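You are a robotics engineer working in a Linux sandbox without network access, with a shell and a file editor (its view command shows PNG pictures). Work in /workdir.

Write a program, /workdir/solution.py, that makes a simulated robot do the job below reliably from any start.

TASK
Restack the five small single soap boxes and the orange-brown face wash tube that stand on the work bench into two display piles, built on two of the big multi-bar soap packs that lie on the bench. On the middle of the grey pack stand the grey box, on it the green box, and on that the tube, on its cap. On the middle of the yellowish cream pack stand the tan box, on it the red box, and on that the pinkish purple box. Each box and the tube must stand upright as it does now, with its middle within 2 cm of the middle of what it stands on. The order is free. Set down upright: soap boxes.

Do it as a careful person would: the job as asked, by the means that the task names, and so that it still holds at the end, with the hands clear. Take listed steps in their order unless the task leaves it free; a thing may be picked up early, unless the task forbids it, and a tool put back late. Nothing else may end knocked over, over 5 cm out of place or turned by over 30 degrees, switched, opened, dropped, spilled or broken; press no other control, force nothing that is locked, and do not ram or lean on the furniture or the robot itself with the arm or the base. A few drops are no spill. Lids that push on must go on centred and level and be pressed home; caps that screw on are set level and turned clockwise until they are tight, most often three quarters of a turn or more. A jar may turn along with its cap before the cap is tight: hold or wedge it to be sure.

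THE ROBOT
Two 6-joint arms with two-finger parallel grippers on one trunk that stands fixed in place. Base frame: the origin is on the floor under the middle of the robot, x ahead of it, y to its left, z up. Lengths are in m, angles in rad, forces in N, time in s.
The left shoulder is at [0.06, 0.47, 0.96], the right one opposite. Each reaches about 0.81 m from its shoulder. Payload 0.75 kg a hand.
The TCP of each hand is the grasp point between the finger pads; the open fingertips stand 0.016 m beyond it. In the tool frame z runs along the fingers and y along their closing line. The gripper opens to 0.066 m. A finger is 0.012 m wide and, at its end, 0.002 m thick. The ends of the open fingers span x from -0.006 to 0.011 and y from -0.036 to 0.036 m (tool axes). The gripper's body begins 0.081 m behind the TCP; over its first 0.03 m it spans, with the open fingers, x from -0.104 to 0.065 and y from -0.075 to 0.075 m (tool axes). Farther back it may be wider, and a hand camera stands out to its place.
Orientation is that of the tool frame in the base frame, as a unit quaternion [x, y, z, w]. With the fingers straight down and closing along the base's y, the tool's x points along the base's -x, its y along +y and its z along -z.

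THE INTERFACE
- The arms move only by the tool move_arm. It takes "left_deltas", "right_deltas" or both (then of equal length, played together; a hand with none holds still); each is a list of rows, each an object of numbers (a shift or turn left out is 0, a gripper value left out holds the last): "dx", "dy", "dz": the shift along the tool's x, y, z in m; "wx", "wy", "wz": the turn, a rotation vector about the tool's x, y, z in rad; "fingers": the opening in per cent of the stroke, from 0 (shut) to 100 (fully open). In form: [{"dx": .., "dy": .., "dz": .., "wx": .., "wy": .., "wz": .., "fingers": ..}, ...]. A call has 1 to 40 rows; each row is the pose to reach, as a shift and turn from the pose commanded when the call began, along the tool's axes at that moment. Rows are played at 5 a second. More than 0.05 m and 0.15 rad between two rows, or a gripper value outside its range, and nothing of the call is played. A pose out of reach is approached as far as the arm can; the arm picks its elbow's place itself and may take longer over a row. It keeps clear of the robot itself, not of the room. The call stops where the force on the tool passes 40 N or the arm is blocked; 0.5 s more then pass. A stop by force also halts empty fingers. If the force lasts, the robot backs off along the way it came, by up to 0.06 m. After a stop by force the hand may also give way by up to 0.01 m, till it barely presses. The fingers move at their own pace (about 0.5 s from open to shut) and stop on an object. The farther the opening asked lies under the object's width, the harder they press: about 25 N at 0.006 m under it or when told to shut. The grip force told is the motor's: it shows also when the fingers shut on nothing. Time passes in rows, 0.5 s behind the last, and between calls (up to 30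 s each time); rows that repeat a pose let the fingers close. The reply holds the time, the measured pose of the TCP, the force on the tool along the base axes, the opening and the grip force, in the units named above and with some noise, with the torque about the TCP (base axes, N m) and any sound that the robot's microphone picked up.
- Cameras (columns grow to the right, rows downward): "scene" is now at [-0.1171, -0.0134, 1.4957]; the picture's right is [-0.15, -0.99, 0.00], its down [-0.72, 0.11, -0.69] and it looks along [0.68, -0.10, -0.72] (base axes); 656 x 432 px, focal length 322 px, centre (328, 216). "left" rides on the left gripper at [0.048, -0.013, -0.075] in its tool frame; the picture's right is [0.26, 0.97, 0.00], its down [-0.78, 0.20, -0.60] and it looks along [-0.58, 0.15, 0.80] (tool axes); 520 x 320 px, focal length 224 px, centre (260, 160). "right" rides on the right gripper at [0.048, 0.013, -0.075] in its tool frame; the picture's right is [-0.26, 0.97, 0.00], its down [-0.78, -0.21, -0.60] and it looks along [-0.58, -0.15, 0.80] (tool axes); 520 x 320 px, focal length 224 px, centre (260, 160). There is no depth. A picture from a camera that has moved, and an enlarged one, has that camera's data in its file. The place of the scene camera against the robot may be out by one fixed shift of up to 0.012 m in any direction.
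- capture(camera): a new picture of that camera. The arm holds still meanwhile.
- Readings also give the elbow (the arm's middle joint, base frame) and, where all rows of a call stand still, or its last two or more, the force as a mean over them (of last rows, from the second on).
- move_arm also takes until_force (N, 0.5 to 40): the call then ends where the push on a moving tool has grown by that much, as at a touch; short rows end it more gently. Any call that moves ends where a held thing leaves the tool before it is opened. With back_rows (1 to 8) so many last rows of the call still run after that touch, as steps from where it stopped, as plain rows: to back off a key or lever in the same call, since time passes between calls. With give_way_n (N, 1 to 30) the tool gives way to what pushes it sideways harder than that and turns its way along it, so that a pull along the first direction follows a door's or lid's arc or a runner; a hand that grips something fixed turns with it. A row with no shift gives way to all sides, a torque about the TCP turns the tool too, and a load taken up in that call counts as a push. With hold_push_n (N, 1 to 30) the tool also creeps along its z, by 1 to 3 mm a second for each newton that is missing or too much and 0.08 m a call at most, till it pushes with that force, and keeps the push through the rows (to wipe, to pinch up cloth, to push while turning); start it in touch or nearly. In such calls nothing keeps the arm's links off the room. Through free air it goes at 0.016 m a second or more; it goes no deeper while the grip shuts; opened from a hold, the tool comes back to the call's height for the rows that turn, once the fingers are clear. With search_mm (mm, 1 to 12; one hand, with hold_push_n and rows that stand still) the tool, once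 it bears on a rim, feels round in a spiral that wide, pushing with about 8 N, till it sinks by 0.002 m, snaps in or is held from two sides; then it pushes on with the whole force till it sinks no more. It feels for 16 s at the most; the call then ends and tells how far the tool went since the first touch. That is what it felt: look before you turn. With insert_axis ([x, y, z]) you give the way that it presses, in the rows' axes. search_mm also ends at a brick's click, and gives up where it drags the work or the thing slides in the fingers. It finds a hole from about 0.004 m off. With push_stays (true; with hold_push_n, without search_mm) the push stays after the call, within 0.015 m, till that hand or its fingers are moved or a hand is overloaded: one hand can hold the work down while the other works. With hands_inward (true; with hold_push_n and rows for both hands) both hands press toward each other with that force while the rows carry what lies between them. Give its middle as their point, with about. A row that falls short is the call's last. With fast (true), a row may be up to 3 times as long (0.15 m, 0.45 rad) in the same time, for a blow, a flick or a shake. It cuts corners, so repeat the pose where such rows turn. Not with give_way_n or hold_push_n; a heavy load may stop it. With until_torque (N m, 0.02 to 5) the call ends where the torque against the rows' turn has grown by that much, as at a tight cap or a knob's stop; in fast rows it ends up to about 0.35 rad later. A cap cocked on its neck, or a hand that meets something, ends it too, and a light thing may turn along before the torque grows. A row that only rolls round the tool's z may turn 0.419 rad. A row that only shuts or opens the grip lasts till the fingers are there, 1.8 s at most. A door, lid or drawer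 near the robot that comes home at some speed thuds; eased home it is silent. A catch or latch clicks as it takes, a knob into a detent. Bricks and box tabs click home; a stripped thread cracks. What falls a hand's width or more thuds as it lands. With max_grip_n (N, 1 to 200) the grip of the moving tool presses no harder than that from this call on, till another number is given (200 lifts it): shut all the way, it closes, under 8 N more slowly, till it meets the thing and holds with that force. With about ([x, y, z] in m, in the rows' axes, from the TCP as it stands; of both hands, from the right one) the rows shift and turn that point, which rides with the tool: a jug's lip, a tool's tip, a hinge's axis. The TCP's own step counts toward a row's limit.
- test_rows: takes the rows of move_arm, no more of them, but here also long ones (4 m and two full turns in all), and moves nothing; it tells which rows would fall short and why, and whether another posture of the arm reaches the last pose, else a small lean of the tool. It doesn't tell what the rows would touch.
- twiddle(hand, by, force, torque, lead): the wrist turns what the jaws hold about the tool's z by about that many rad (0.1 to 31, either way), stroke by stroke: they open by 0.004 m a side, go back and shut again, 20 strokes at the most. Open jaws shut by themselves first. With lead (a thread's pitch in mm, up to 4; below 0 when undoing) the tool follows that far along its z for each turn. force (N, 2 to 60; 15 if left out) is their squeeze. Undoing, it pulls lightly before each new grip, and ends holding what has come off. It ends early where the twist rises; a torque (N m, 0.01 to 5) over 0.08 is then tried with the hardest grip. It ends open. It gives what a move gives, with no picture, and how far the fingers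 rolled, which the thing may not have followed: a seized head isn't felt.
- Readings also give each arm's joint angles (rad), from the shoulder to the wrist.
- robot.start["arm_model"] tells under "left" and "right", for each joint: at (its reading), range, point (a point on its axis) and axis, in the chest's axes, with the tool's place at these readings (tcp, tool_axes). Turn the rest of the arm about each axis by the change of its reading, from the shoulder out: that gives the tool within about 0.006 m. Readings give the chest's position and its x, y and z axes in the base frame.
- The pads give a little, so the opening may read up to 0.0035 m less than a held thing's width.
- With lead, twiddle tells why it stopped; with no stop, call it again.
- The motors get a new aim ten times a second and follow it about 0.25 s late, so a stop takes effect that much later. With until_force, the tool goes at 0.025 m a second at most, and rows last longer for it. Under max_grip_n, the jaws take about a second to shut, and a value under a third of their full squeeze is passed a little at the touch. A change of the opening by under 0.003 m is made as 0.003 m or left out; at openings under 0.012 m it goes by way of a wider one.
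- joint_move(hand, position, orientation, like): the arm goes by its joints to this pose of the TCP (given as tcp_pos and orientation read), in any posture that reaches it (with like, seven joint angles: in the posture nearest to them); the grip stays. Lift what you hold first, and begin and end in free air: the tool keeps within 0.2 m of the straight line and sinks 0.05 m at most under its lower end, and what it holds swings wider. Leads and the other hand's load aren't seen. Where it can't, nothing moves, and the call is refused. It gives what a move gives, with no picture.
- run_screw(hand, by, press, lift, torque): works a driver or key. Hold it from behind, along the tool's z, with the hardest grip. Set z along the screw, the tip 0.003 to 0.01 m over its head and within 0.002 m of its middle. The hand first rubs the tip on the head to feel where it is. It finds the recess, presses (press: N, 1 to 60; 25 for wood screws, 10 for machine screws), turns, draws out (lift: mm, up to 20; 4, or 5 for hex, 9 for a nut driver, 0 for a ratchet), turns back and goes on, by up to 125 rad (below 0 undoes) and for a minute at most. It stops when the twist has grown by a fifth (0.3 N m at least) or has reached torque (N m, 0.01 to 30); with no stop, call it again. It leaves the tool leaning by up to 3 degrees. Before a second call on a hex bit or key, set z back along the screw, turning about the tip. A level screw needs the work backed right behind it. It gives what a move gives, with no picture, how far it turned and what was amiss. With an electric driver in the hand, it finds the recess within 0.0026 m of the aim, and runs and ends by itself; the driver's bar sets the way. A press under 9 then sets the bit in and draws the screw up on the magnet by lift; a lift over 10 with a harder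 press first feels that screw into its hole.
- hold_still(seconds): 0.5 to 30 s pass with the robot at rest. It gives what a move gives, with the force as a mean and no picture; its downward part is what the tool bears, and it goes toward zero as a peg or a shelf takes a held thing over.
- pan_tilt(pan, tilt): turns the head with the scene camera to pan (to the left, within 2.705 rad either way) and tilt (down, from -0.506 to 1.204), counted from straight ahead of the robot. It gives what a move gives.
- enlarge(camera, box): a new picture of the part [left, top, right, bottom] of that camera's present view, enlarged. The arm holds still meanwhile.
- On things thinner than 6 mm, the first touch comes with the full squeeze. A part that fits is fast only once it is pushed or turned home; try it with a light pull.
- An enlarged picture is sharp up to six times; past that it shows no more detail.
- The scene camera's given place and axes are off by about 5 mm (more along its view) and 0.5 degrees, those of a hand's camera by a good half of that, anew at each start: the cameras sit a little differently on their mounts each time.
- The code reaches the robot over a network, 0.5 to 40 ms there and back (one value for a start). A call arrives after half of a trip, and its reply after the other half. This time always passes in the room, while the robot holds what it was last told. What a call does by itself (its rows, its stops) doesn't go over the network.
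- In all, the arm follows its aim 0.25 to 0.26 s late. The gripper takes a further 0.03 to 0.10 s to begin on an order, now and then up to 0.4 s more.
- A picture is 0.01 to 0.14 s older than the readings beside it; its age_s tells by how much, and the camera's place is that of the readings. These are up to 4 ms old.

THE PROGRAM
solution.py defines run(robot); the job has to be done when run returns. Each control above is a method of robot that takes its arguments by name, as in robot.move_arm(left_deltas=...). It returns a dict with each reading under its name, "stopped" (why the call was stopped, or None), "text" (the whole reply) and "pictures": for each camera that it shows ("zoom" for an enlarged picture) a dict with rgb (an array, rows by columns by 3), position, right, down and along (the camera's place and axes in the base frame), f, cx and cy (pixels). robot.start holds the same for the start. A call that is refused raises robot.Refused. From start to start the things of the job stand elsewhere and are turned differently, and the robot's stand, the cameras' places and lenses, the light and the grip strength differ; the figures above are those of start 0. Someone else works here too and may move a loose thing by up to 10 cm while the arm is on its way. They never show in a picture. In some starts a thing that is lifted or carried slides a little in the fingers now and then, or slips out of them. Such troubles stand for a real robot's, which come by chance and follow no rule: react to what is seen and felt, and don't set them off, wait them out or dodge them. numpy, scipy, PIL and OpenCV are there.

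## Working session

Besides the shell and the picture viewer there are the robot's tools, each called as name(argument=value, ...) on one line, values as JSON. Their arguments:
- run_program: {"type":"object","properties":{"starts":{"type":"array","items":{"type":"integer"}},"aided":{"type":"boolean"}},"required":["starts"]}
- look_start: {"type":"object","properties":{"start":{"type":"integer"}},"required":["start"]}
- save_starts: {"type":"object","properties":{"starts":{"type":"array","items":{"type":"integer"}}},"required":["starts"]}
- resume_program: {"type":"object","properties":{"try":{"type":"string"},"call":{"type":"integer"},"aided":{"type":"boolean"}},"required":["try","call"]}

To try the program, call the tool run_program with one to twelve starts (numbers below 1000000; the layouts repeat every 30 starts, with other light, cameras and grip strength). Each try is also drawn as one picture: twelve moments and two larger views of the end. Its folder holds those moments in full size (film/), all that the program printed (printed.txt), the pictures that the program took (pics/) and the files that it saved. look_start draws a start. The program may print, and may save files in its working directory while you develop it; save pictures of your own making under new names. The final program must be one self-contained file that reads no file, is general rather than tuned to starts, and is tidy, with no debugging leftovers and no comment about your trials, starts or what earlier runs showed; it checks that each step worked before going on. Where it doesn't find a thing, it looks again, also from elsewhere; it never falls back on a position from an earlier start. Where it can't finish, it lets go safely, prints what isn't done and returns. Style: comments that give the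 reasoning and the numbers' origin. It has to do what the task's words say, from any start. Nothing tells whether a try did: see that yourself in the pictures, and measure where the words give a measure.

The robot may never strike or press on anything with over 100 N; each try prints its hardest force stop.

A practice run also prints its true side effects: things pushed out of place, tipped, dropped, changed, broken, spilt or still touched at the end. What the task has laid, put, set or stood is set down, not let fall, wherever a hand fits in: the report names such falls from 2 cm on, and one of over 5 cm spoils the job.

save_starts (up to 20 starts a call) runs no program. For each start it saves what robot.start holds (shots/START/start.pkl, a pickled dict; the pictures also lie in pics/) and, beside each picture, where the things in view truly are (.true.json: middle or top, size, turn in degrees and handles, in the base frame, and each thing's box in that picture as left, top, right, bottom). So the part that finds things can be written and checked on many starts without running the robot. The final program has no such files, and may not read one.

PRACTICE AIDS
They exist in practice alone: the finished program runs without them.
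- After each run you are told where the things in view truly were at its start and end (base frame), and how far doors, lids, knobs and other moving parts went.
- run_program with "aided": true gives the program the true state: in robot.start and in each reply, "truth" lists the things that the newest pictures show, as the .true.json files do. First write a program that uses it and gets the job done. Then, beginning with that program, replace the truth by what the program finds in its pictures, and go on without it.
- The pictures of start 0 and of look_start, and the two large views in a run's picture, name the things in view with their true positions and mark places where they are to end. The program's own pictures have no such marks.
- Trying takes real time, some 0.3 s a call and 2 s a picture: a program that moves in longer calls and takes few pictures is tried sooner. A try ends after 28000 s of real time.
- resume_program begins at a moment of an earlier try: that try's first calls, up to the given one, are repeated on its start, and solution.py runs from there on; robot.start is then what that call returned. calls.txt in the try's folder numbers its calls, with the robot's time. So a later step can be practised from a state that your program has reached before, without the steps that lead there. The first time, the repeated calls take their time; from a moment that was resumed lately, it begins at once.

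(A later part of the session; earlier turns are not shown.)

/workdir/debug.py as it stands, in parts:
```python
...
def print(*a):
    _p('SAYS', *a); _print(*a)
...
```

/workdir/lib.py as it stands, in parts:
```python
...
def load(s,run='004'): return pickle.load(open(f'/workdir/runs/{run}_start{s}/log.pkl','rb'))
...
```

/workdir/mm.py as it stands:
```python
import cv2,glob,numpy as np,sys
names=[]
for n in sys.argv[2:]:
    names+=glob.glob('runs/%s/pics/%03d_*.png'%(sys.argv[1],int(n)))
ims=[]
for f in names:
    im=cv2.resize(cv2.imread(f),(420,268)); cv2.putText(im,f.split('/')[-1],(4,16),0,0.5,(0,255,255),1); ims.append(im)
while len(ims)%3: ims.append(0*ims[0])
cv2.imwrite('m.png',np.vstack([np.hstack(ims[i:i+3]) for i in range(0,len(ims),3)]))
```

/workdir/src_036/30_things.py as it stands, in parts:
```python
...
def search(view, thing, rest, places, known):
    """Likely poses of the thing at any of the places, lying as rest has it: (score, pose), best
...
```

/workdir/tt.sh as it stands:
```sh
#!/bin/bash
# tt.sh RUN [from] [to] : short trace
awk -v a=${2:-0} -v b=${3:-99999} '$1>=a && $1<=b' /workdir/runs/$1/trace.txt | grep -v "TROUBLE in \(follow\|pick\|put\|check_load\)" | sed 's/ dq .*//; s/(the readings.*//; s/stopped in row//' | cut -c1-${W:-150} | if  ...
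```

run_program(starts=[176,3,14,22], aided=true)

```text
start 176: the program ran to its end; ended at 778 s after 660 calls; force stops 0; side effects: none; picture: runs/037_start176/film.png
truly, at the start (base frame, m): menthol soap box middle [0.46, 0.196, 0.882], turned 90.0 degrees; dusty rose soap pack middle [0.635, 0.232, 0.879], turned 96.0 degrees; shea soap box middle [0.434, 0.044, 0.882], turned 90.0 degrees; dusty lemon soap pack middle [0.508, -0.129, 0.878], turned -110.0 degrees; aloe soap box middle [0.564, 0.349, 0.882], turned 90.0 degrees; tulsi soap box middle [0.523, -0.293, 0.882], turned 90.0 degrees; honey soap box middle [0.578, -0.428, 0.882], turned 90.0 degrees; clay face wash tube middle [0.555, 0.445, 0.935], turned 158.0 degrees
truly, at the end (base frame, m): menthol soap box middle [0.636, 0.231, 0.941], turned 165.0 degrees; dusty rose soap pack middle [0.636, 0.232, 0.879], turned 96.0 degrees; shea soap box middle [0.51, -0.127, 0.938], turned -11.0 degrees; dusty lemon soap pack middle [0.508, -0.128, 0.878], turned -110.0 degrees; aloe soap box middle [0.637, 0.23, 1.005], turned -45.0 degrees; tulsi soap box middle [0.483, -0.182, 0.882], turned 160.0 degrees; honey soap box middle [0.578, -0.428, 0.882], turned 90.0 degrees; clay face wash tube middle [0.637, 0.23, 1.122], turned 129.0 degrees
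truly, parts that move: stamp's sprung foot slides from 0 (shut) to 12 (open) mm: -0 at the start, -0 to -0 on the way, -0 at the end; scan key slides from 0 (shut) to 2 (open) mm: -0 at the start, -0 to -0 on the way, -0 at the end; top pedestal drawer slides from 0 (shut) to 455 (open) mm: 0 at the start, 0 to 0 on the way, 0 at the end; spray bottle trigger turns from 0 (shut) to 20 (open) degrees: -0 at the start, -0 to -0 on the way, -0 at the end
Trouble: nothing that is left can be found and reached.
Trouble: nothing that is left can be found and reached.
Trouble: nothing that is left can be found and reached.
Trouble: nothing that is left can be found and reached.
Trouble: nothing that is left can be found and reached.
Trouble: nothing that is left can be found and reached.
Trouble: nothing that is left can be found and reached.
Not done: the red box is not seen to stand on the tan box.
Not done: the purple box is not seen to stand on the red box.

start 3: the program ran to its end; ended at 666 s after 597 calls; force stops 0; side effects: none; picture: runs/037_start3/film.png
truly, at the start (base frame, m): menthol soap box middle [0.476, 0.185, 0.882], turned 90.0 degrees; dusty rose soap pack middle [0.614, 0.162, 0.879], turned 100.0 degrees; shea soap box middle [0.457, -0.073, 0.882], turned 90.0 degrees; dusty lemon soap pack middle [0.606, -0.03, 0.878], turned 113.0 degrees; aloe soap box middle [0.527, 0.428, 0.882], turned 90.0 degrees; tulsi soap box middle [0.421, -0.224, 0.882], turned 90.0 degrees; honey soap box middle [0.605, -0.274, 0.882], turned 90.0 degrees; clay face wash tube middle [0.614, 0.511, 0.935], turned -14.0 degrees
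truly, at the end (base frame, m): menthol soap box middle [0.616, 0.161, 0.941], turned -177.0 degrees; dusty rose soap pack middle [0.614, 0.162, 0.879], turned 100.0 degrees; shea soap box middle [0.607, -0.03, 0.938], turned 61.0 degrees; dusty lemon soap pack middle [0.606, -0.03, 0.878], turned 113.0 degrees; aloe soap box middle [0.622, 0.223, 0.882], turned 16.0 degrees; tulsi soap box middle [0.61, -0.03, 1.002], turned -134.0 degrees; honey soap box middle [0.613, -0.029, 1.066], turned 54.0 degrees; clay face wash tube middle [0.614, 0.511, 0.935], turned -14.0 degrees
truly, parts that move: stamp's sprung foot slides from 0 (shut) to 12 (open) mm: -0 at the start, -0 to -0 on the way, -0 at the end; scan key slides from 0 (shut) to 2 (open) mm: -0 at the start, -0 to -0 on the way, -0 at the end; print key slides from 0 (shut) to 2 (open) mm: -0 at the start, -0 to -0 on the way, -0 at the end; top pedestal drawer slides from 0 (shut) to 455 (open) mm: 0 at the start, 0 to 0 on the way, 0 at the end; spray bottle trigger turns from 0 (shut) to 20 (open) degrees: -0 at the start, -0 to -0 on the way, -0 at the end; kitchen scale tare button slides from 0 (shut) to 2 (open) mm: -0 at the start, -0 to -0 on the way, -0 at the end; label printer lid turns from 0 (shut) to 105 (open) degrees: -0 at the start, -0 to -0 on the way, -0 at the end
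Trouble: the right hand finds no free way.
Trouble: the right hand finds no free way.
Trouble: the right hand finds no free way.
Trouble: nothing that is left can be found and reached.
Trouble: nothing that is left can be found and reached.
Trouble: nothing that is left can be found and reached.
Trouble: nothing that is left can be found and reached.
Trouble: nothing that is left can be found and reached.
Trouble: nothing that is left can be found and reached.
Trouble: nothing that is left can be found and reached.
Not done: the green box is not seen to stand on the grey box.
Not done: the tube is not seen to stand on the green box.

start 14: the program ran to its end; ended at 772 s after 597 calls; force stops 0; side effects: leaf box tipped; picture: runs/037_start14/film.png
truly, at the start (base frame, m): menthol soap box middle [0.399, 0.17, 0.882], turned 90.0 degrees; dusty rose soap pack middle [0.491, 0.131, 0.879], turned -10.0 degrees; shea soap box middle [0.372, -0.119, 0.882], turned 90.0 degrees; dusty lemon soap pack middle [0.483, -0.113, 0.878], turned -84.0 degrees; aloe soap box middle [0.34, 0.306, 0.882], turned 90.0 degrees; tulsi soap box middle [0.319, -0.183, 0.882], turned 90.0 degrees; honey soap box middle [0.495, -0.38, 0.882], turned 90.0 degrees; clay face wash tube middle [0.451, 0.512, 0.935], turned 121.0 degrees
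truly, at the end (base frame, m): menthol soap box middle [0.44, 0.194, 0.882], turned 87.0 degrees; dusty rose soap pack middle [0.494, 0.13, 0.879], turned -9.0 degrees; shea soap box middle [0.484, -0.112, 0.938], turned 66.0 degrees; dusty lemon soap pack middle [0.483, -0.113, 0.878], turned -84.0 degrees; aloe soap box middle [0.41, 0.286, 0.882], turned 140.0 degrees; tulsi soap box middle [0.353, -0.498, 0.895], turned 170.0 degrees; honey soap box middle [0.495, -0.38, 0.882], turned 90.0 degrees; clay face wash tube middle [0.451, 0.512, 0.935], turned 121.0 degrees
truly, parts that move: stamp's sprung foot slides from 0 (shut) to 12 (open) mm: -0 at the start, -0 to -0 on the way, -0 at the end; label printer lid turns from 0 (shut) to 105 (open) degrees: -0 at the start, -0 to -0 on the way, -0 at the end; scan key slides from 0 (shut) to 2 (open) mm: -0 at the start, -0 to -0 on the way, -0 at the end; kitchen scale tare button slides from 0 (shut) to 2 (open) mm: -0 at the start, -0 to -0 on the way, -0 at the end; print key slides from 0 (shut) to 2 (open) mm: -0 at the start, -0 to -0 on the way, -0 at the end
Trouble: no camera shows how the red box is held.
Trouble: no camera shows how the red box is held.
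Trouble: no camera shows how the red box is held.
Trouble: no camera shows how the red box is held.
Trouble: no camera shows how the red box is held.
Trouble: the hand's camera does not show the red box in its place.
Trouble: the hand's camera does not show the red box in its place.
Trouble: the hand's camera does not show the red box in its place.
Trouble: the hand's camera does not show the red box in its place.
Trouble: the hand's camera does not show the red box in its place.
Trouble: the hand's camera does not show the red box in its place.
Trouble: the hand's camera does not show the red box in its place.
Not done: the grey box is not seen to stand on the grey pack.
Not done: the green box is not seen to stand on the grey box.
Not done: the tube is not seen to stand on the green box.
Not done: the red box is not seen to stand on the tan box.
Not done: the purple box is not seen to stand on the red box.

start 22: the program ran to its end; ended at 711 s after 627 calls; force stops 0; side effects: none; picture: runs/037_start22/film.png
truly, at the start (base frame, m): menthol soap box middle [0.449, 0.151, 0.882], turned 90.0 degrees; dusty rose soap pack middle [0.595, 0.264, 0.879], turned -16.0 degrees; shea soap box middle [0.458, -0.019, 0.882], turned 90.0 degrees; dusty lemon soap pack middle [0.605, 0.008, 0.878], turned -23.0 degrees; aloe soap box middle [0.472, 0.397, 0.882], turned 90.0 degrees; tulsi soap box middle [0.619, -0.275, 0.882], turned 90.0 degrees; honey soap box middle [0.458, -0.227, 0.882], turned 90.0 degrees; clay face wash tube middle [0.5, 0.481, 0.935], turned -1.0 degrees
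truly, at the end (base frame, m): menthol soap box middle [0.6, 0.261, 0.941], turned 135.0 degrees; dusty rose soap pack middle [0.598, 0.263, 0.879], turned -16.0 degrees; shea soap box middle [0.611, 0.009, 0.938], turned 54.0 degrees; dusty lemon soap pack middle [0.608, 0.008, 0.878], turned -21.0 degrees; aloe soap box middle [0.6, 0.261, 1.005], turned -38.0 degrees; tulsi soap box middle [0.613, 0.01, 1.002], turned -133.0 degrees; honey soap box middle [0.617, 0.009, 1.066], turned 47.0 degrees; clay face wash tube middle [0.6, 0.261, 1.122], turned 30.0 degrees
truly, parts that move: stamp's sprung foot slides from 0 (shut) to 12 (open) mm: -0 at the start, -0 to -0 on the way, -0 at the end; scan key slides from 0 (shut) to 2 (open) mm: -0 at the start, -0 to -0 on the way, -0 at the end; spray bottle trigger turns from 0 (shut) to 20 (open) degrees: -0 at the start, -0 to -0 on the way, -0 at the end; kitchen scale tare button slides from 0 (shut) to 2 (open) mm: -0 at the start, -0 to -0 on the way, -0 at the end; print key slides from 0 (shut) to 2 (open) mm: -0 at the start, -0 to -0 on the way, -0 at the end; label printer lid turns from 0 (shut) to 105 (open) degrees: -0 at the start, -0 to -0 on the way, -0 at the end; top pedestal drawer slides from 0 (shut) to 455 (open) mm: 0 at the start, 0 to 0 on the way, 0 at the end
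Both piles stand.
```

```bash
cd /workdir && for r in 176 3 22 14; do echo == $r; W=150 ./tt.sh 037_start$r | grep  "DRAG\|WEDGED\|rouble\|TROUBLE\|truth\|BUG\|find\|real\|CAMS\|stopped" | awk '/truth/{k=$5$6; if(k==p){next}; p=k} /DRAG/{p=""} {k=$3$4$5$6$7$8$9; if (c[k]++<2) print}' | head -32; done
```

```text
== 176
 59  95.2 !! truth: grey box moved [0.46, 0.196, 0.882] -> [0.551, 0.195, 0.882] yaw 90.0->93.0 tilt 0
 69  95.2 WEDGED grey box err [ 0.4 -0.5 -0.3] tilt 0/0.0
130 169.6 !! truth: red box moved [0.467, -0.215, 0.882] -> [0.479, -0.181, 0.882] yaw 161.0->160.0 tilt 0
140 169.6 WEDGED red box err [0.4 0.3 0. ] tilt 0/0.0
156 183.2 DRAG left grey box lean 34 [557.7 196.6 881.7] [2.0 -39.9 0.0|0.0 -0.0 0.0]
168 203.8 !! truth: grey box moved [0.551, 0.195, 0.882] -> [0.558, 0.166, 0.882] yaw 93.0->97.0 tilt 0
182 203.8   find grey box 1.60 known err [ 0.2 -0.2 -0.3] tilt 0/0.0 [0.558, 0.166, 0.882] 0
186 215.6 DRAG right red box lean 52 [ 485.6 -179.1  882. ] [103.4 -37.6 -0.0|-0.0 0.0 0.0]
210 237.0   find red box 1.69 known err [ 1.1  0.2 -0.3] tilt 0/0.0 [0.48, -0.182, 0.882] 0
214 248.6 DRAG right red box lean 52 [ 487.5 -179.6  881.7] [103.4 -37.5 -0.0|-0.0 0.0 -0.0]
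237 268.9   find red box 1.78 known err [ 0.7  0.2 -0.3] tilt 0/0.0 [0.481, -0.182, 0.882] 0
264 300.6   find red box 1.77 known err [ 0.8 -0.1 -0.3] tilt 0/0.0 [0.482, -0.182, 0.882] 0
292 333.5   find red box 1.77 known err [ 0.3 -0.1 -0.3] tilt 0/0.0 [0.483, -0.182, 0.882] 0
594 727.3 SAYS Trouble: nothing that is left can be found and reached.
605 727.3 SAYS Trouble: nothing that is left can be found and reached.
660 727.3 real 1281 s, cpu 326 s, pictures 459, mem 631
== 3
 58  97.6 !! truth: red box moved [0.421, -0.224, 0.882] -> [0.568, -0.224, 0.882] yaw 90.0->90.0 tilt 0
 68  97.6 WEDGED red box err [-0.3 -0.1 -0.3] tilt 0/0.0
137 190.7 !! truth: green box moved [0.612, 0.252, 0.882] -> [0.622, 0.223, 0.882] yaw 17.0->16.0 tilt 0
150 190.7   find green box 1.48 known err [ 0.5  0.5 -0.3] tilt 0/0.0 [0.622, 0.223, 0.882] 0
150 190.7 WEDGED green box err [ 0.5  0.5 -0.3] tilt 0/0.0
296 374.7 SAYS Trouble: the right hand finds no free way.
308 374.7 SAYS Trouble: the right hand finds no free way.
322 374.7     CAMS  33 b0.99 a49 e[-1. -0. -1.] b1.41 a48 e[-1. -0. -0.] 5.4s
531 632.5 SAYS Trouble: nothing that is left can be found and reached.
542 632.5 SAYS Trouble: nothing that is left can be found and reached.
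597 632.5 real 1145 s, cpu 297 s, pictures 424, mem 636
== 22
 60  94.4 !! truth: tan box moved [0.458, -0.019, 0.882] -> [0.527, -0.019, 0.882] yaw 90.0->85.0 tilt 0
 70  94.4 WEDGED tan box err [ 0.4  0.5 -0.3] tilt 0/0.0
132 188.4 !! truth: grey box moved [0.509, 0.281, 0.882] -> [0.54, 0.274, 0.882] yaw 78.0->76.0 tilt 0
142 188.4 WEDGED grey box err [0.1 0.1 0. ] tilt 0/0.0
157 201.9 DRAG right tan box lean 34 [516.2 -21.4 881.7] [-3.4 -39.9 0.0|0.0 0.0 0.0]
171 224.4 !! truth: tan box moved [0.527, -0.019, 0.882] -> [0.524, -0.054, 0.882] yaw 85.0->85.0 tilt 0
186 232.7 DRAG left grey box lean 17 [528.8 271.2 882. ] [19.5 77.6 -0.0|0.0 0.0 -0.0]
198 252.3 !! truth: grey box moved [0.54, 0.274, 0.882] -> [0.557, 0.336, 0.882] yaw 76.0->75.0 tilt 0
212 252.3   find grey box 1.59 known err [ 0.1  0.1 -0.3] tilt 0/0.0 [0.557, 0.336, 0.882] 0
218 263.3 DRAG left grey box lean 17 [545.9 333.2 881.7] [5.4 19.3 0.0|0.0 0.0 0.0]
231 283.6 !! truth: grey box moved [0.557, 0.336, 0.882] -> [0.564, 0.346, 0.882] yaw 75.0->73.0 tilt 0
244 283.6   find grey box 1.50 known err [ 0.3 -0.1 -0.3] tilt 0/0.0 [0.564, 0.346, 0.882] 0
627 709.6 real 1147 s, cpu 259 s, pictures 408, mem 621
== 14
 69  94.0     CAMS  18 b1.30 a57 e[-0. -0.  0.] b1.33 a73 e[-1.  0.  1.] 6.0s
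 92 120.0 !! truth: red box moved [0.321, -0.181, 0.882] -> [0.32, -0.183, 0.915] yaw 90.0->90.0 tilt 0
 96 127.3     CAMS BAD NONE b0.53 a56 e[17.  2.  9.] b0.07 a86 e[17.  2.  8.] 5.9s
 99 135.9     CAMS BAD NONE b0.54 a56 e[16.  2.  7.] b0.08 a90 e[17.  2.  7.] 6.5s
 99 135.9 wedge trouble no camera shows how the red box is held
121 135.9   find red box 1.16 known err [ 0.8 -0.2 -0.2] tilt 91/90.0 [0.491, -0.204, 0.895] 91
140 182.1 !! stopped  15 (left hand): the held thing left the tool; the commanded pose is now the measured one
141 182.8 wedge trouble the left arm fell short ( 15 (left hand): the held thing left the tool; the commanded pose is now the measured one)
157 188.9   find green box 1.71 known err [-0.5 -0.3 -0.3] tilt 0/0.0 [0.41, 0.286, 0.882] 0
159 200.2 !! truth: tan box moved [0.372, -0.119, 0.882] -> [0.367, -0.06, 0.882] yaw 90.0->66.0 tilt 0
159 200.2 !! truth: red box moved [0.492, -0.203, 0.895] -> [0.307, -0.117, 0.921] yaw -141.0->-5.0 tilt 85
160 200.2 wedge trouble the tan box is no longer where it was
175 200.2   find tan box 1.33 known err [ 0.2 -0.2 -0.3] tilt 0/0.0 [0.368, -0.058, 0.882] 0
190 231.0 !! truth: grey box moved [0.399, 0.17, 0.882] -> [0.436, 0.17, 0.882] yaw 90.0->89.0 tilt 0
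200 231.0 WEDGED grey box err [-0.6 -0.6 -0.3] tilt 0/0.0
202 231.0     CAMS  NONE b0.00 a0 e[12. -2. 38.] b0.00 a0 e[17. -5. 45.] 2.4s
214 243.7 !! truth: red box moved [0.308, -0.113, 0.921] -> [0.344, -0.403, 0.902] yaw -1.0->18.0 tilt 88
215 243.7     CAMS  NONE b0.09 a0 e[15.  3. 47.] b0.00 a0 e[14.  4. 49.] 2.1s
218 248.5     CAMS  NONE b0.04 a0 e[15.  4. 49.] b0.00 a0 e[13.  4. 50.] 2.2s
218 248.5 SAYS Trouble: no camera shows how the red box is held.
220 248.5     CAMS  NONE b0.05 a0 e[15.  4. 49.] b0.00 a0 e[13.  5. 50.] 2.2s
233 257.7     CAMS  NONE b0.05 a0 e[15.  4. 48.] b0.00 a0 e[14.  4. 42.] 2.3s
233 257.7 SAYS Trouble: no camera shows how the red box is held.
235 257.7     CAMS  NONE b0.05 a0 e[15.  5. 48.] b0.00 a0 e[14.  5. 42.] 2.2s
248 266.9     CAMS  NONE b0.05 a0 e[15.  5. 49.] b0.00 a0 e[14.  6. 42.] 2.4s
250 266.9     CAMS  NONE b0.05 a0 e[15.  4. 49.] b0.00 a0 e[14.  5. 42.] 2.3s
265 276.3     CAMS  NONE b0.04 a0 e[14.  4. 49.] b0.00 a0 e[13.  5. 42.] 2.2s
278 285.5     CAMS  NONE b0.01 a0 e[18.  6. 42.] b0.00 a0 e[14.  5. 41.] 2.3s
301 307.9 DRAG left grey box lean 17 [439.2 181.9 881.7] [0.0 30.1 0.0|0.0 0.0 0.1]
313 327.7 !! truth: grey box moved [0.436, 0.17, 0.882] -> [0.44, 0.194, 0.882] yaw 89.0->87.0 tilt 0
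313 327.7 !! truth: grey pack moved [0.491, 0.131, 0.879] -> [0.494, 0.13, 0.879] yaw -10.0->-9.0 tilt 0
326 327.7   find grey box 1.69 known err [-0.7 -0.2 -0.3] tilt 0/0.0 [0.44, 0.194, 0.882] 0
```

```bash
cd /workdir && W=190 ./tt.sh 037_start14 50 122; grep -n "" runs/037_start14/calls.txt | sed -n 60,102p | cut -c1-90
```

```text
 55  82.2   sight red box [0.7 -0.2 -0.1|-0.1 0.0 0.0] red x1.21/33 tan x0.95/33 creak0.77/22
 55  82.2 PICK right red box lean 15 head 90 [-18.   0.  12.] 0.055
 59  85.7   sight red box [0.3 0.3 0.0|-0.0 -0.0 -0.0] red x1.35/57
 61  87.9   sight red box [0.1 0.3 -0.1|0.0 -0.0 -0.0] red x1.34/57
 63  89.8   sight red box [0.0 0.1 -0.1|-0.0 0.0 -0.0] red x1.23/57
 66  91.2   load [0.2 0.1 -0.1|-0.4 -0.3 -0.1] b1.28 a56 w36.3 err [ 0.4 -0.3 -0.2] tilt 0/0.4
 69  94.0   load [5.8 0.1 16.8|0.0 -0.2 0.2] b1.30 a57 w36.3 err [-0.3 -0.2  0. ] tilt 0/0.5
 69  94.0     CAMS  18 b1.30 a57 e[-0. -0.  0.] b1.33 a73 e[-1.  0.  1.] 6.0s
 69  94.0 PUT [ 323.4 -170.6  881.7]
 70  94.0   watch [0.8 0.4 0.6|0.0 -0.1 -0.1] b1.34 a73 err [-0.5 -0.9 -2.3] tilt 0/0.4 [ 323.3 -172.4  896.7]
 73 101.7   load [-0.2 -0.3 -0.3|-0.0 0.1 0.0] b1.30 a57 w36.3 err [0.9 0.  0. ] tilt 1/0.4
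 74 101.7   watch [-0.6 -0.1 -0.2|-0.0 0.0 -0.1] b1.32 a73 err [ 0.4 -0.1  0.8] tilt 1/0.4 [ 324.1 -170.6  888.8]
 77 106.2   letgo [1.0 1.8 0.2|0.6 -0.3 -0.3]
 83 111.8   sight red box [-0.2 -0.4 -0.3|-0.1 0.0 0.0] red x1.34/57
 85 114.3   sight red box [-0.0 0.1 0.0|-0.0 0.0 -0.0] red x1.33/57
 87 116.0   sight red box [-0.1 0.1 0.1|-0.0 0.0 0.0] red x1.25/57
 90 117.5   load [-0.4 -1.4 0.0|0.0 -0.2 -0.1] b1.26 a57 w36.3 err [ 0.6 -0.2 -0.2] tilt 0/0.2
 92 120.0 !! truth: red box moved [0.321, -0.181, 0.882] -> [0.32, -0.183, 0.915] yaw 90.0->90.0 tilt 0
 93 120.0   load [-0.1 0.1 -0.1|-0.0 0.2 -0.0] b1.35 a57 w36.3 err [0.7 0.3 0.2] tilt 0/0.4
 95 127.3 !! truth: red box moved [0.32, -0.183, 0.915] -> [0.408, -0.262, 0.896] yaw 90.0->-156.0 tilt 91
 96 127.3   load [-0.0 0.0 0.0|0.0 0.0 0.0] b0.53 a56 w36.3 err [16.9  1.3 43.9] tilt 91/0.3
 96 127.3     CAMS BAD NONE b0.53 a56 e[17.  2.  9.] b0.07 a86 e[17.  2.  8.] 5.9s
 98 135.9 !! truth: red box moved [0.408, -0.262, 0.896] -> [0.489, -0.206, 0.896] yaw -156.0->-138.0 tilt 91
 99 135.9   load [-0.0 0.0 0.0|0.0 0.0 0.0] b0.54 a56 w36.3 err [16.7  1.4 43.3] tilt 91/0.4
 99 135.9     CAMS BAD NONE b0.54 a56 e[16.  2.  7.] b0.08 a90 e[17.  2.  7.] 6.5s
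 99 135.9 wedge trouble no camera shows how the red box is held
100 135.9   still red box b0.11 a47 r0.11 err [15.7  0.4 43.3] tilt 91/0.4
121 135.9   find red box 1.16 known err [ 0.8 -0.2 -0.2] tilt 91/90.0 [0.491, -0.204, 0.895] 91
60:60 87.9 s move_arm
61:61 88.0 s capture
62:62 89.8 s move_arm
63:63 89.8 s capture
64:64 91.2 s move_arm
65:65 91.2 s capture
66:66 91.2 s enlarge
67:67 94.0 s move_arm
68:68 94.1 s capture
69:69 94.1 s enlarge
70:70 100.2 s enlarge
71:71 101.7 s move_arm
72:72 101.8 s capture
73:73 101.8 s enlarge
74:74 102.6 s enlarge
75:75 104.1 s move_arm
76:76 105.0 s move_arm
77:77 106.2 s move_arm
78:78 108.2 s move_arm
79:79 110.1 s move_arm
80:80 111.8 s move_arm
81:81 111.9 s enlarge
82:82 112.2 s enlarge
83:83 112.6 s capture
84:84 114.3 s move_arm
85:85 114.3 s capture
86:86 116.0 s move_arm
87:87 116.1 s capture
88:88 117.5 s move_arm
89:89 117.5 s capture
90:90 117.5 s enlarge
91:91 120.0 s move_arm
92:92 120.0 s capture
93:93 120.0 s enlarge
94:94 127.3 s move_arm
95:95 127.4 s capture
96:96 127.4 s enlarge
97:97 135.9 s move_arm
98:98 135.9 s capture
99:99 136.0 s enlarge
100:100 142.6 s enlarge
101:101 142.9 s enlarge
102:102 143.2 s enlarge
```

```bash
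cd /workdir && ls runs/037_start14/pics | grep png | sed -n 28,75p | tr '\n' ' '; python - <<'P'
import pickle,numpy as np
log,_=pickle.load(open('runs/037_start14/log.pkl','rb'))
for i in range(62,100):
    k,kw,d=log[i]
    print(i+1,k,len(kw.get('right_deltas',[])),round(d.get('t',0),1),d.get('right_grip_width'),d.get('right_grip_force'),d.get('right_tcp_pos'),d.get('sound'),list(d.get('pictures') or []))
P
```

```text
041_zoom.png 042_left.png 047_zoom.png 048_zoom.png 050_right.png 052_zoom.png 053_zoom.png 055_zoom.png 056_right.png 059_zoom.png 060_right.png 066_zoom.png 067_zoom.png 068_right.png 070_zoom.png 071_zoom.png 072_right.png 075_right.png 077_right.png 079_right.png 080_zoom.png 083_right.png 084_zoom.png 085_zoom.png 088_right.png 089_zoom.png 090_zoom.png 099_zoom.png 100_zoom.png 101_right.png 103_right.png 105_right.png 107_right.png 108_zoom.png 111_right.png 112_zoom.png 115_right.png 116_zoom.png 119_right.png 120_zoom.png 121_zoom.png 122_zoom.png 123_zoom.png 125_zoom.png 126_zoom.png 127_zoom.png 128_zoom.png 129_zoom.png 63 capture 0 0 None None None None ['right']
64 move_arm 2 91.2 0.0363 32.6 [0.3186, -0.1964, 0.8914] None []
65 capture 0 0 None None None None ['right']
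66 enlarge 0 0 None None None None ['zoom']
67 move_arm 6 94.0 0.0363 33.7 [0.3183, -0.1971, 0.9235] None []
68 capture 0 0 None None None None ['right']
69 enlarge 0 0 None None None None ['zoom']
70 enlarge 0 0 None None None None ['zoom']
71 move_arm 3 101.7 0.0363 32.9 [0.3193, -0.1952, 0.9156] None []
72 capture 0 0 None None None None ['right']
73 enlarge 0 0 None None None None ['zoom']
74 enlarge 0 0 None None None None ['zoom']
75 move_arm 3 104.1 0.0363 32.9 [0.3185, -0.1943, 0.9091] None []
76 move_arm 2 105.0 0.0363 32.5 [0.3187, -0.1939, 0.9089] None []
77 move_arm 3 106.2 0.0363 33.3 [0.3192, -0.1937, 0.9085] None []
78 move_arm 2 108.2 0.0583 0.1 [0.3191, -0.1936, 0.9087] None []
79 move_arm 7 110.1 0.0583 0.1 [0.319, -0.2142, 0.9767] None []
80 move_arm 6 111.8 0.0552 0.2 [0.3185, -0.2136, 0.9611] None []
81 enlarge 0 0 None None None None ['zoom']
82 enlarge 0 0 None None None None ['zoom']
83 capture 0 0 None None None None ['right']
84 move_arm 4 114.3 0.0552 0.1 [0.319, -0.2053, 0.9313] None []
85 capture 0 0 None None None None ['right']
86 move_arm 5 116.0 0.0552 0.1 [0.3204, -0.195, 0.8919] None []
87 capture 0 0 None None None None ['right']
88 move_arm 2 117.5 0.0363 32.5 [0.3203, -0.1947, 0.8914] None []
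89 capture 0 0 None None None None ['right']
90 enlarge 0 0 None None None None ['zoom']
91 move_arm 6 120.0 0.0363 32.6 [0.3196, -0.1964, 0.9249] None []
92 capture 0 0 None None None None ['right']
93 enlarge 0 0 None None None None ['zoom']
94 move_arm 24 127.3 0.0363 33.2 [0.4067, -0.2586, 0.9508] None []
95 capture 0 0 None None None None ['right']
96 enlarge 0 0 None None None None ['zoom']
97 move_arm 10 135.9 0.0363 32.7 [0.4874, -0.2024, 0.9508] None []
98 capture 0 0 None None None None ['right']
99 enlarge 0 0 None None None None ['zoom']
100 enlarge 0 0 None None None None ['zoom']
```

```bash
cd /workdir && python mm.py 037_start14 79 80 83 111 112 115 116 119 120
```

```text
(no output)
```

View /workdir/m.png

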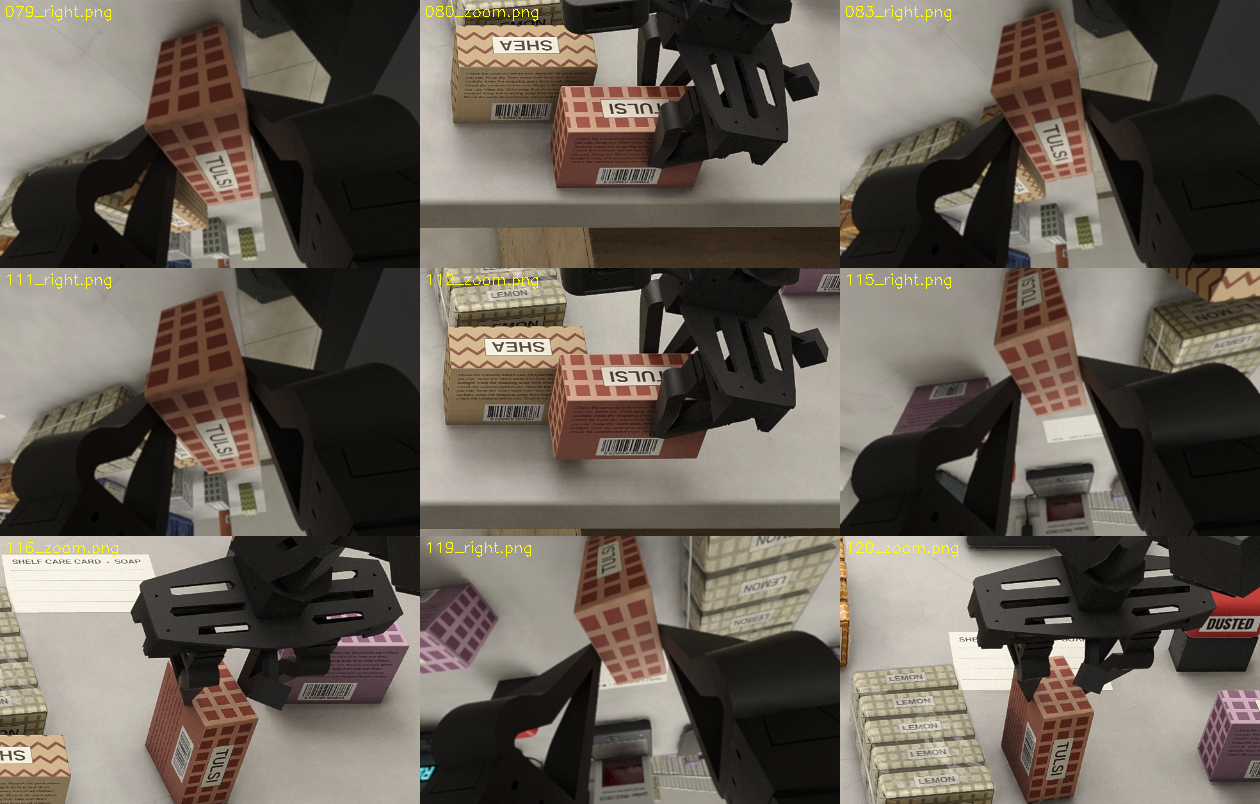

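```bash
cd /workdir && python - <<'P'
import glob,re
tot=0
for f in sorted(glob.glob('runs/0[23]*/trace.txt')):
    cur=None
    for l in open(f):
        m=re.search(r'PICK \w+ (\w+)',l)
        if m: cur=m.group(1); info=l.split('PICK')[1].strip()
        m=re.search(r'load \[(.*?)\] b(-?[\d.]+) a(\d+)',l)
        if m and cur!='tube':
            tot+=1
            v=[float(x) for x in re.split(r'[ |]',m.group(1))]
            if float(m.group(2))<0.6 or max(map(abs,v[3:]))>6: print(f.split('/')[1],l.strip()[:120],'|',info[:50])
print(tot)
P
```

```text
020_start84 272 251.9   load [7.9 0.2 5.6|-0.0 -6.9 0.1] b1.03 a18 w36.2 err [-0.7  0.9  0.5] tilt 6/6.2 | left green box lean 53 head -90 [0. 0. 0.] 0.066
022_start96 240 277.4   load [0.0 4.8 -0.4|0.0 -3.3 -0.1] b0.58 a45 w63.4 err [-0.5  0.7 -0.4] tilt 90/90.0 | left grey box lean 15 head 84 [-18.  -8.   0.] 0.0
024_start84 379 345.5   load [15.5 -0.2 14.7|0.0 -6.3 -0.1] b0.73 a11 w36.5 err [0.1 0.3 5.8] tilt 0/6.6 | right purple box lean 53 head 90 [0. 0. 0.] 0.066
026_start128 384 381.7   load [1.9 -0.4 1.6|-0.0 6.5 0.0] b1.08 a23 w36.3 err [ 0.8 -0.5  0.8] tilt 7/7.4 | left green box lean 53 head 30 [-18.   0.   0.] 0.
033_start171 174 190.1   load [3.1 -0.1 0.7|0.0 -2.9 0.0] b0.47 a16 w36.4 err [-1.4  2.5 35.6] tilt 3/2.8 | left green box lean 45 head -90 [0. 0. 0.] 0.066
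034_start178 355 378.9   load [5.0 0.1 1.6|-0.0 -7.7 0.0] b1.14 a16 w36.5 err [-1.5 -0.5 -2.4] tilt 7/6.7 | right purple box lean 60 head 89 [ 0.  0. 12.] 0.0
035_start14 470 575.8   load [2.5 1.4 4.4|-0.2 0.4 -0.3] b0.00 a22 w37.4 err [10.7  0.6 -9.5] tilt 7/0.4 | right red box lean 30 head 77 [0. 0. 0.] 0.066
035_start14 473 582.6   load [-0.1 -0.0 -1.5|0.1 -0.3 -0.1] b0.57 a28 w37.2 err [10.2  0.5 -8.4] tilt 7/0.5 | right red box lean 30 head 77 [0. 0. 0.] 0.066
037_start14 96 127.3   load [-0.0 0.0 0.0|0.0 0.0 0.0] b0.53 a56 w36.3 err [16.9  1.3 43.9] tilt 91/0.3 | right red box lean 15 head 90 [-18.   0.  12.] 0.0
037_start14 99 135.9   load [-0.0 0.0 0.0|0.0 0.0 0.0] b0.54 a56 w36.3 err [16.7  1.4 43.3] tilt 91/0.4 | right red box lean 15 head 90 [-18.   0.  12.] 0.0
037_start14 202 231.0   load [-0.0 0.0 0.0|0.0 0.0 0.0] b0.00 a0 w36.3 err [10.6 -5.2 44.9] tilt 85/5.6 | left green box lean 15 head -90 [ 0.  0. 12.] 0.05
037_start14 215 243.7   load [-0.0 0.0 0.0|0.0 0.0 0.0] b0.09 a0 w36.3 err [14.4  3.9 46.1] tilt 88/2.6 | left green box lean 15 head -90 [ 0.  0. 12.] 0.05
037_start14 218 248.5   load [-0.0 0.0 0.0|0.0 0.0 0.0] b0.04 a0 w36.3 err [14.5  4.6 45.3] tilt 90/0.9 | left green box lean 15 head -90 [ 0.  0. 12.] 0.05
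037_start14 220 248.5   load [-0.0 0.0 0.0|0.0 0.0 0.0] b0.05 a0 w36.3 err [14.5  5.6 45.3] tilt 90/0.9 | left green box lean 15 head -90 [ 0.  0. 12.] 0.05
037_start14 233 257.7   load [-0.0 0.0 0.0|0.0 0.0 0.0] b0.05 a0 w36.3 err [15.   4.7 45.9] tilt 90/1.4 | left green box lean 15 head -90 [ 0.  0. 12.] 0.05
037_start14 235 257.7   load [-0.0 0.0 0.0|0.0 0.0 0.0] b0.05 a0 w36.3 err [15.   5.7 45.9] tilt 90/1.4 | left green box lean 15 head -90 [ 0.  0. 12.] 0.05
037_start14 248 266.9   load [-0.0 0.0 0.0|0.0 0.0 0.0] b0.05 a0 w36.3 err [14.9  5.8 45.2] tilt 90/1.0 | left green box lean 15 head -90 [ 0.  0. 12.] 0.05
037_start14 250 266.9   load [-0.0 0.0 0.0|0.0 0.0 0.0] b0.05 a0 w36.3 err [14.9  5.8 45.2] tilt 90/1.0 | left green box lean 15 head -90 [ 0.  0. 12.] 0.05
037_start14 263 276.3   load [-0.0 0.0 0.0|0.0 0.0 0.0] b0.05 a0 w36.3 err [14.4  5.6 45. ] tilt 90/0.6 | left green box lean 15 head -90 [ 0.  0. 12.] 0.05
037_start14 265 276.3   load [-0.0 0.0 0.0|0.0 0.0 0.0] b0.04 a0 w36.3 err [14.4  5.6 45. ] tilt 90/0.6 | left green box lean 15 head -90 [ 0.  0. 12.] 0.05
037_start14 278 285.5   load [-0.0 0.0 0.0|0.0 0.0 0.0] b0.01 a0 w36.3 err [15.1  5.2 45. ] tilt 90/0.4 | left green box lean 15 head -90 [ 0.  0. 12.] 0.05
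037_start176 394 474.0   load [-1.3 -0.0 0.2|0.0 -0.6 -0.0] b0.56 a27 w36.7 err [-0.7 -2.1  0.3] tilt 1/0.6 | left grey box lean 30 head -83 [-18.   0.  12.] 0.
037_start3 322 374.7   load [13.0 -0.4 18.5|-0.1 9.0 -0.4] b0.99 a49 w36.3 err [-0.9 -0.1 -0.7] tilt 10/9.8 | right purple box lean 23 head 90 [-18.   0.   0.] 
2277
```

```bash
cd /workdir && W=150 ./tt.sh 037_start3 272 350 | grep -v "  sight"; W=150 ./tt.sh 037_start176 184 212
```

```text
276 343.0 plan green box -> None inf None
276 343.0 plan red box -> purple box 40.7 168
280 360.6 PICK right purple box lean 23 head 90 [-18.   0.   0.] 0.066
293 372.2   load [0.2 1.3 -0.5|0.0 0.3 -0.1] b1.05 a36 w36.3 err [-0.9 -0.4 -0. ] tilt 0/0.3
296 374.7   load [-0.2 0.0 -0.2|-0.0 -0.0 -0.0] b1.09 a35 w36.3 err [-0.9 -0.3 -0.1] tilt 1/0.8
296 374.7 SAYS Trouble: the right hand finds no free way.
298 374.7   load [-0.4 -0.2 -1.2|0.0 0.0 -0.0] b1.10 a35 w36.3 err [-0.6 -0.5  0.2] tilt 1/0.8
308 374.7 SAYS Trouble: the right hand finds no free way.
310 374.7   load [-0.9 -0.6 -1.9|0.0 0.1 -0.0] b1.11 a35 w36.3 err [-1.  -0.4 -0.8] tilt 1/0.8
320 374.7 SAYS Trouble: the right hand finds no free way.
322 374.7   load [13.0 -0.4 18.5|-0.1 9.0 -0.4] b0.99 a49 w36.3 err [-0.9 -0.1 -0.7] tilt 10/9.8
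322 374.7     CAMS  33 b0.99 a49 e[-1. -0. -1.] b1.41 a48 e[-1. -0. -0.] 5.4s
335 398.5   load [1.7 1.1 6.7|-0.0 -0.3 0.1] b1.02 a50 w36.3 err [-0.8  0.4  0.4] tilt 1/0.3
338 402.8   load [0.4 0.1 0.1|-0.0 0.3 -0.0] b0.90 a50 w36.3 err [-1.2 -0.2 -0.8] tilt 0/0.4
338 402.8 PUT [ 550.  -400.   881.7]
339 402.8   watch [-0.4 -0.1 0.1|-0.0 0.1 0.1] b1.39 a75 err [-0.7  0.7 -0.7] tilt 0/0.4 [ 551.6 -401.5  940.3]
342 411.0   load [-0.2 -0.1 -0.3|-0.0 -0.1 -0.0] b0.87 a50 w36.3 err [-1.2 -0.4 -0.2] tilt 1/0.2
343 411.0   watch [-0.7 0.7 -0.6|0.0 0.2 0.1] b1.33 a74 err [-0.9  0.2  1.2] tilt 1/0.0 [ 548.4 -399.9  902.2]
346 418.6   load [0.5 -0.1 0.6|-0.0 0.2 0.0] b0.85 a50 w36.3 err [-1.6  0.3 -0.7] tilt 1/0.5
347 418.6   watch [-0.3 0.3 0.1|0.1 0.1 0.0] b1.31 a75 err [-1.9  0.6  0.3] tilt 1/0.6 [ 549.4 -398.6  886.3]
350 428.4   letgo [1.3 0.9 -0.7|-0.0 -0.5 0.1]
186 215.6   sight red box [0.2 -0.5 0.2|-0.1 0.0 0.1] red x1.37/90 tan x0.00/0 creak0.94/96
186 215.6 DRAG right red box lean 52 [ 485.6 -179.1  882. ] [103.4 -37.6 -0.0|-0.0 0.0 0.0]
197 237.0   still red box b0.14 a53 r0.33 err [102.6 -36.8   0. ] tilt 0/0.0
210 237.0   find red box 1.69 known err [ 1.1  0.2 -0.3] tilt 0/0.0 [0.48, -0.182, 0.882] 0
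```

```bash
cd /workdir && python - <<'P'
import pickle,numpy as np
for run,a,b in (('037_start176',156,168),('037_start176',186,197),('037_start22',186,198)):
    log,_=pickle.load(open('runs/%s/log.pkl'%run,'rb'))
    print(run)
    for i in range(a,b):
        k,kw,d=log[i]
        if k!='move_arm': continue
        s=list(kw)[0].split('_')[0]
        r=kw[s+'_deltas']
        print(i+1,len(r),[round(r[-1][q],3) for q in ('dx','dy','dz')],d.get(s+'_tcp_pos'),d.get(s+'_ft_force'),d.get(s+'_grip_width'))
P
```

```text
037_start176
157 7 [-0.023, 0.002, -0.014] [0.5001, 0.1879, 0.9871] [14.9, -12.8, 1.5] 0.0203
161 7 [0.001, -0.0, 0.077] [0.5413, 0.1859, 0.9375] [-14.0, 10.2, -0.5] 0.0203
162 3 [0.011, 0.003, 0.007] [0.5422, 0.185, 0.9353] [5.3, -7.7, 12.6] 0.0207
163 3 [0.004, 0.001, 0.002] [0.542, 0.185, 0.9352] [-2.2, 0.9, 7.1] 0.0207
164 21 [-0.007, -0.045, -0.0] [0.5461, 0.1473, 0.9355] [-13.2, 15.1, 3.5] 0.0211
165 7 [-0.059, -0.0, -0.079] [0.544, 0.1445, 1.0015] [0.0, 0.4, -9.0] 0.0203
166 19 [0.129, 0.311, -0.315] [0.2524, 0.4715, 1.167] [1.6, -1.1, -7.7] 0.0659
037_start176
187 11 [-0.001, 0.001, -0.007] [0.4456, -0.2397, 0.974] [15.8, 4.4, -1.2] 0.0203
190 7 [0.007, 0.002, 0.079] [0.4719, -0.1919, 0.9317] [-11.5, -6.6, 5.2] 0.0203
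191 3 [0.003, -0.001, 0.003] [0.4736, -0.1906, 0.9316] [-11.5, -6.2, 7.4] 0.0203
192 3 [0.01, 0.003, 0.002] [0.4748, -0.1898, 0.9314] [1.5, -0.4, 11.6] 0.0203
193 21 [-0.017, -0.113, 0.014] [0.5771, -0.2276, 0.9202] [-18.9, -2.3, 2.0] 0.0203
194 7 [-0.067, 0.002, -0.054] [0.5763, -0.2283, 0.9827] [-1.7, 0.4, -9.7] 0.0203
195 22 [0.09, 0.163, -0.4] [0.2492, -0.4728, 1.1641] [1.8, 0.2, -9.2] 0.0655
037_start22
187 7 [-0.047, 0.003, 0.029] [0.5176, 0.2865, 0.9947] [-16.4, 7.0, -5.2] 0.0205
191 7 [0.002, 0.0, 0.066] [0.537, 0.2768, 0.9368] [2.0, -0.8, 6.2] 0.0205
192 3 [0.003, -0.001, 0.006] [0.537, 0.2767, 0.9337] [4.7, 0.0, 12.9] 0.0205
193 3 [0.001, 0.0, 0.003] [0.5378, 0.2764, 0.9333] [5.6, -0.4, 16.9] 0.0205
194 21 [0.012, 0.08, -0.027] [0.5577, 0.3528, 0.9369] [-9.0, 0.9, -2.8] 0.0205
195 7 [-0.027, 0.001, -0.076] [0.5572, 0.3541, 1.0035] [0.9, -0.3, -8.7] 0.0205
196 16 [0.233, -0.052, -0.252] [0.2675, 0.4703, 1.1643] [1.6, -1.5, -7.5] 0.0659
```

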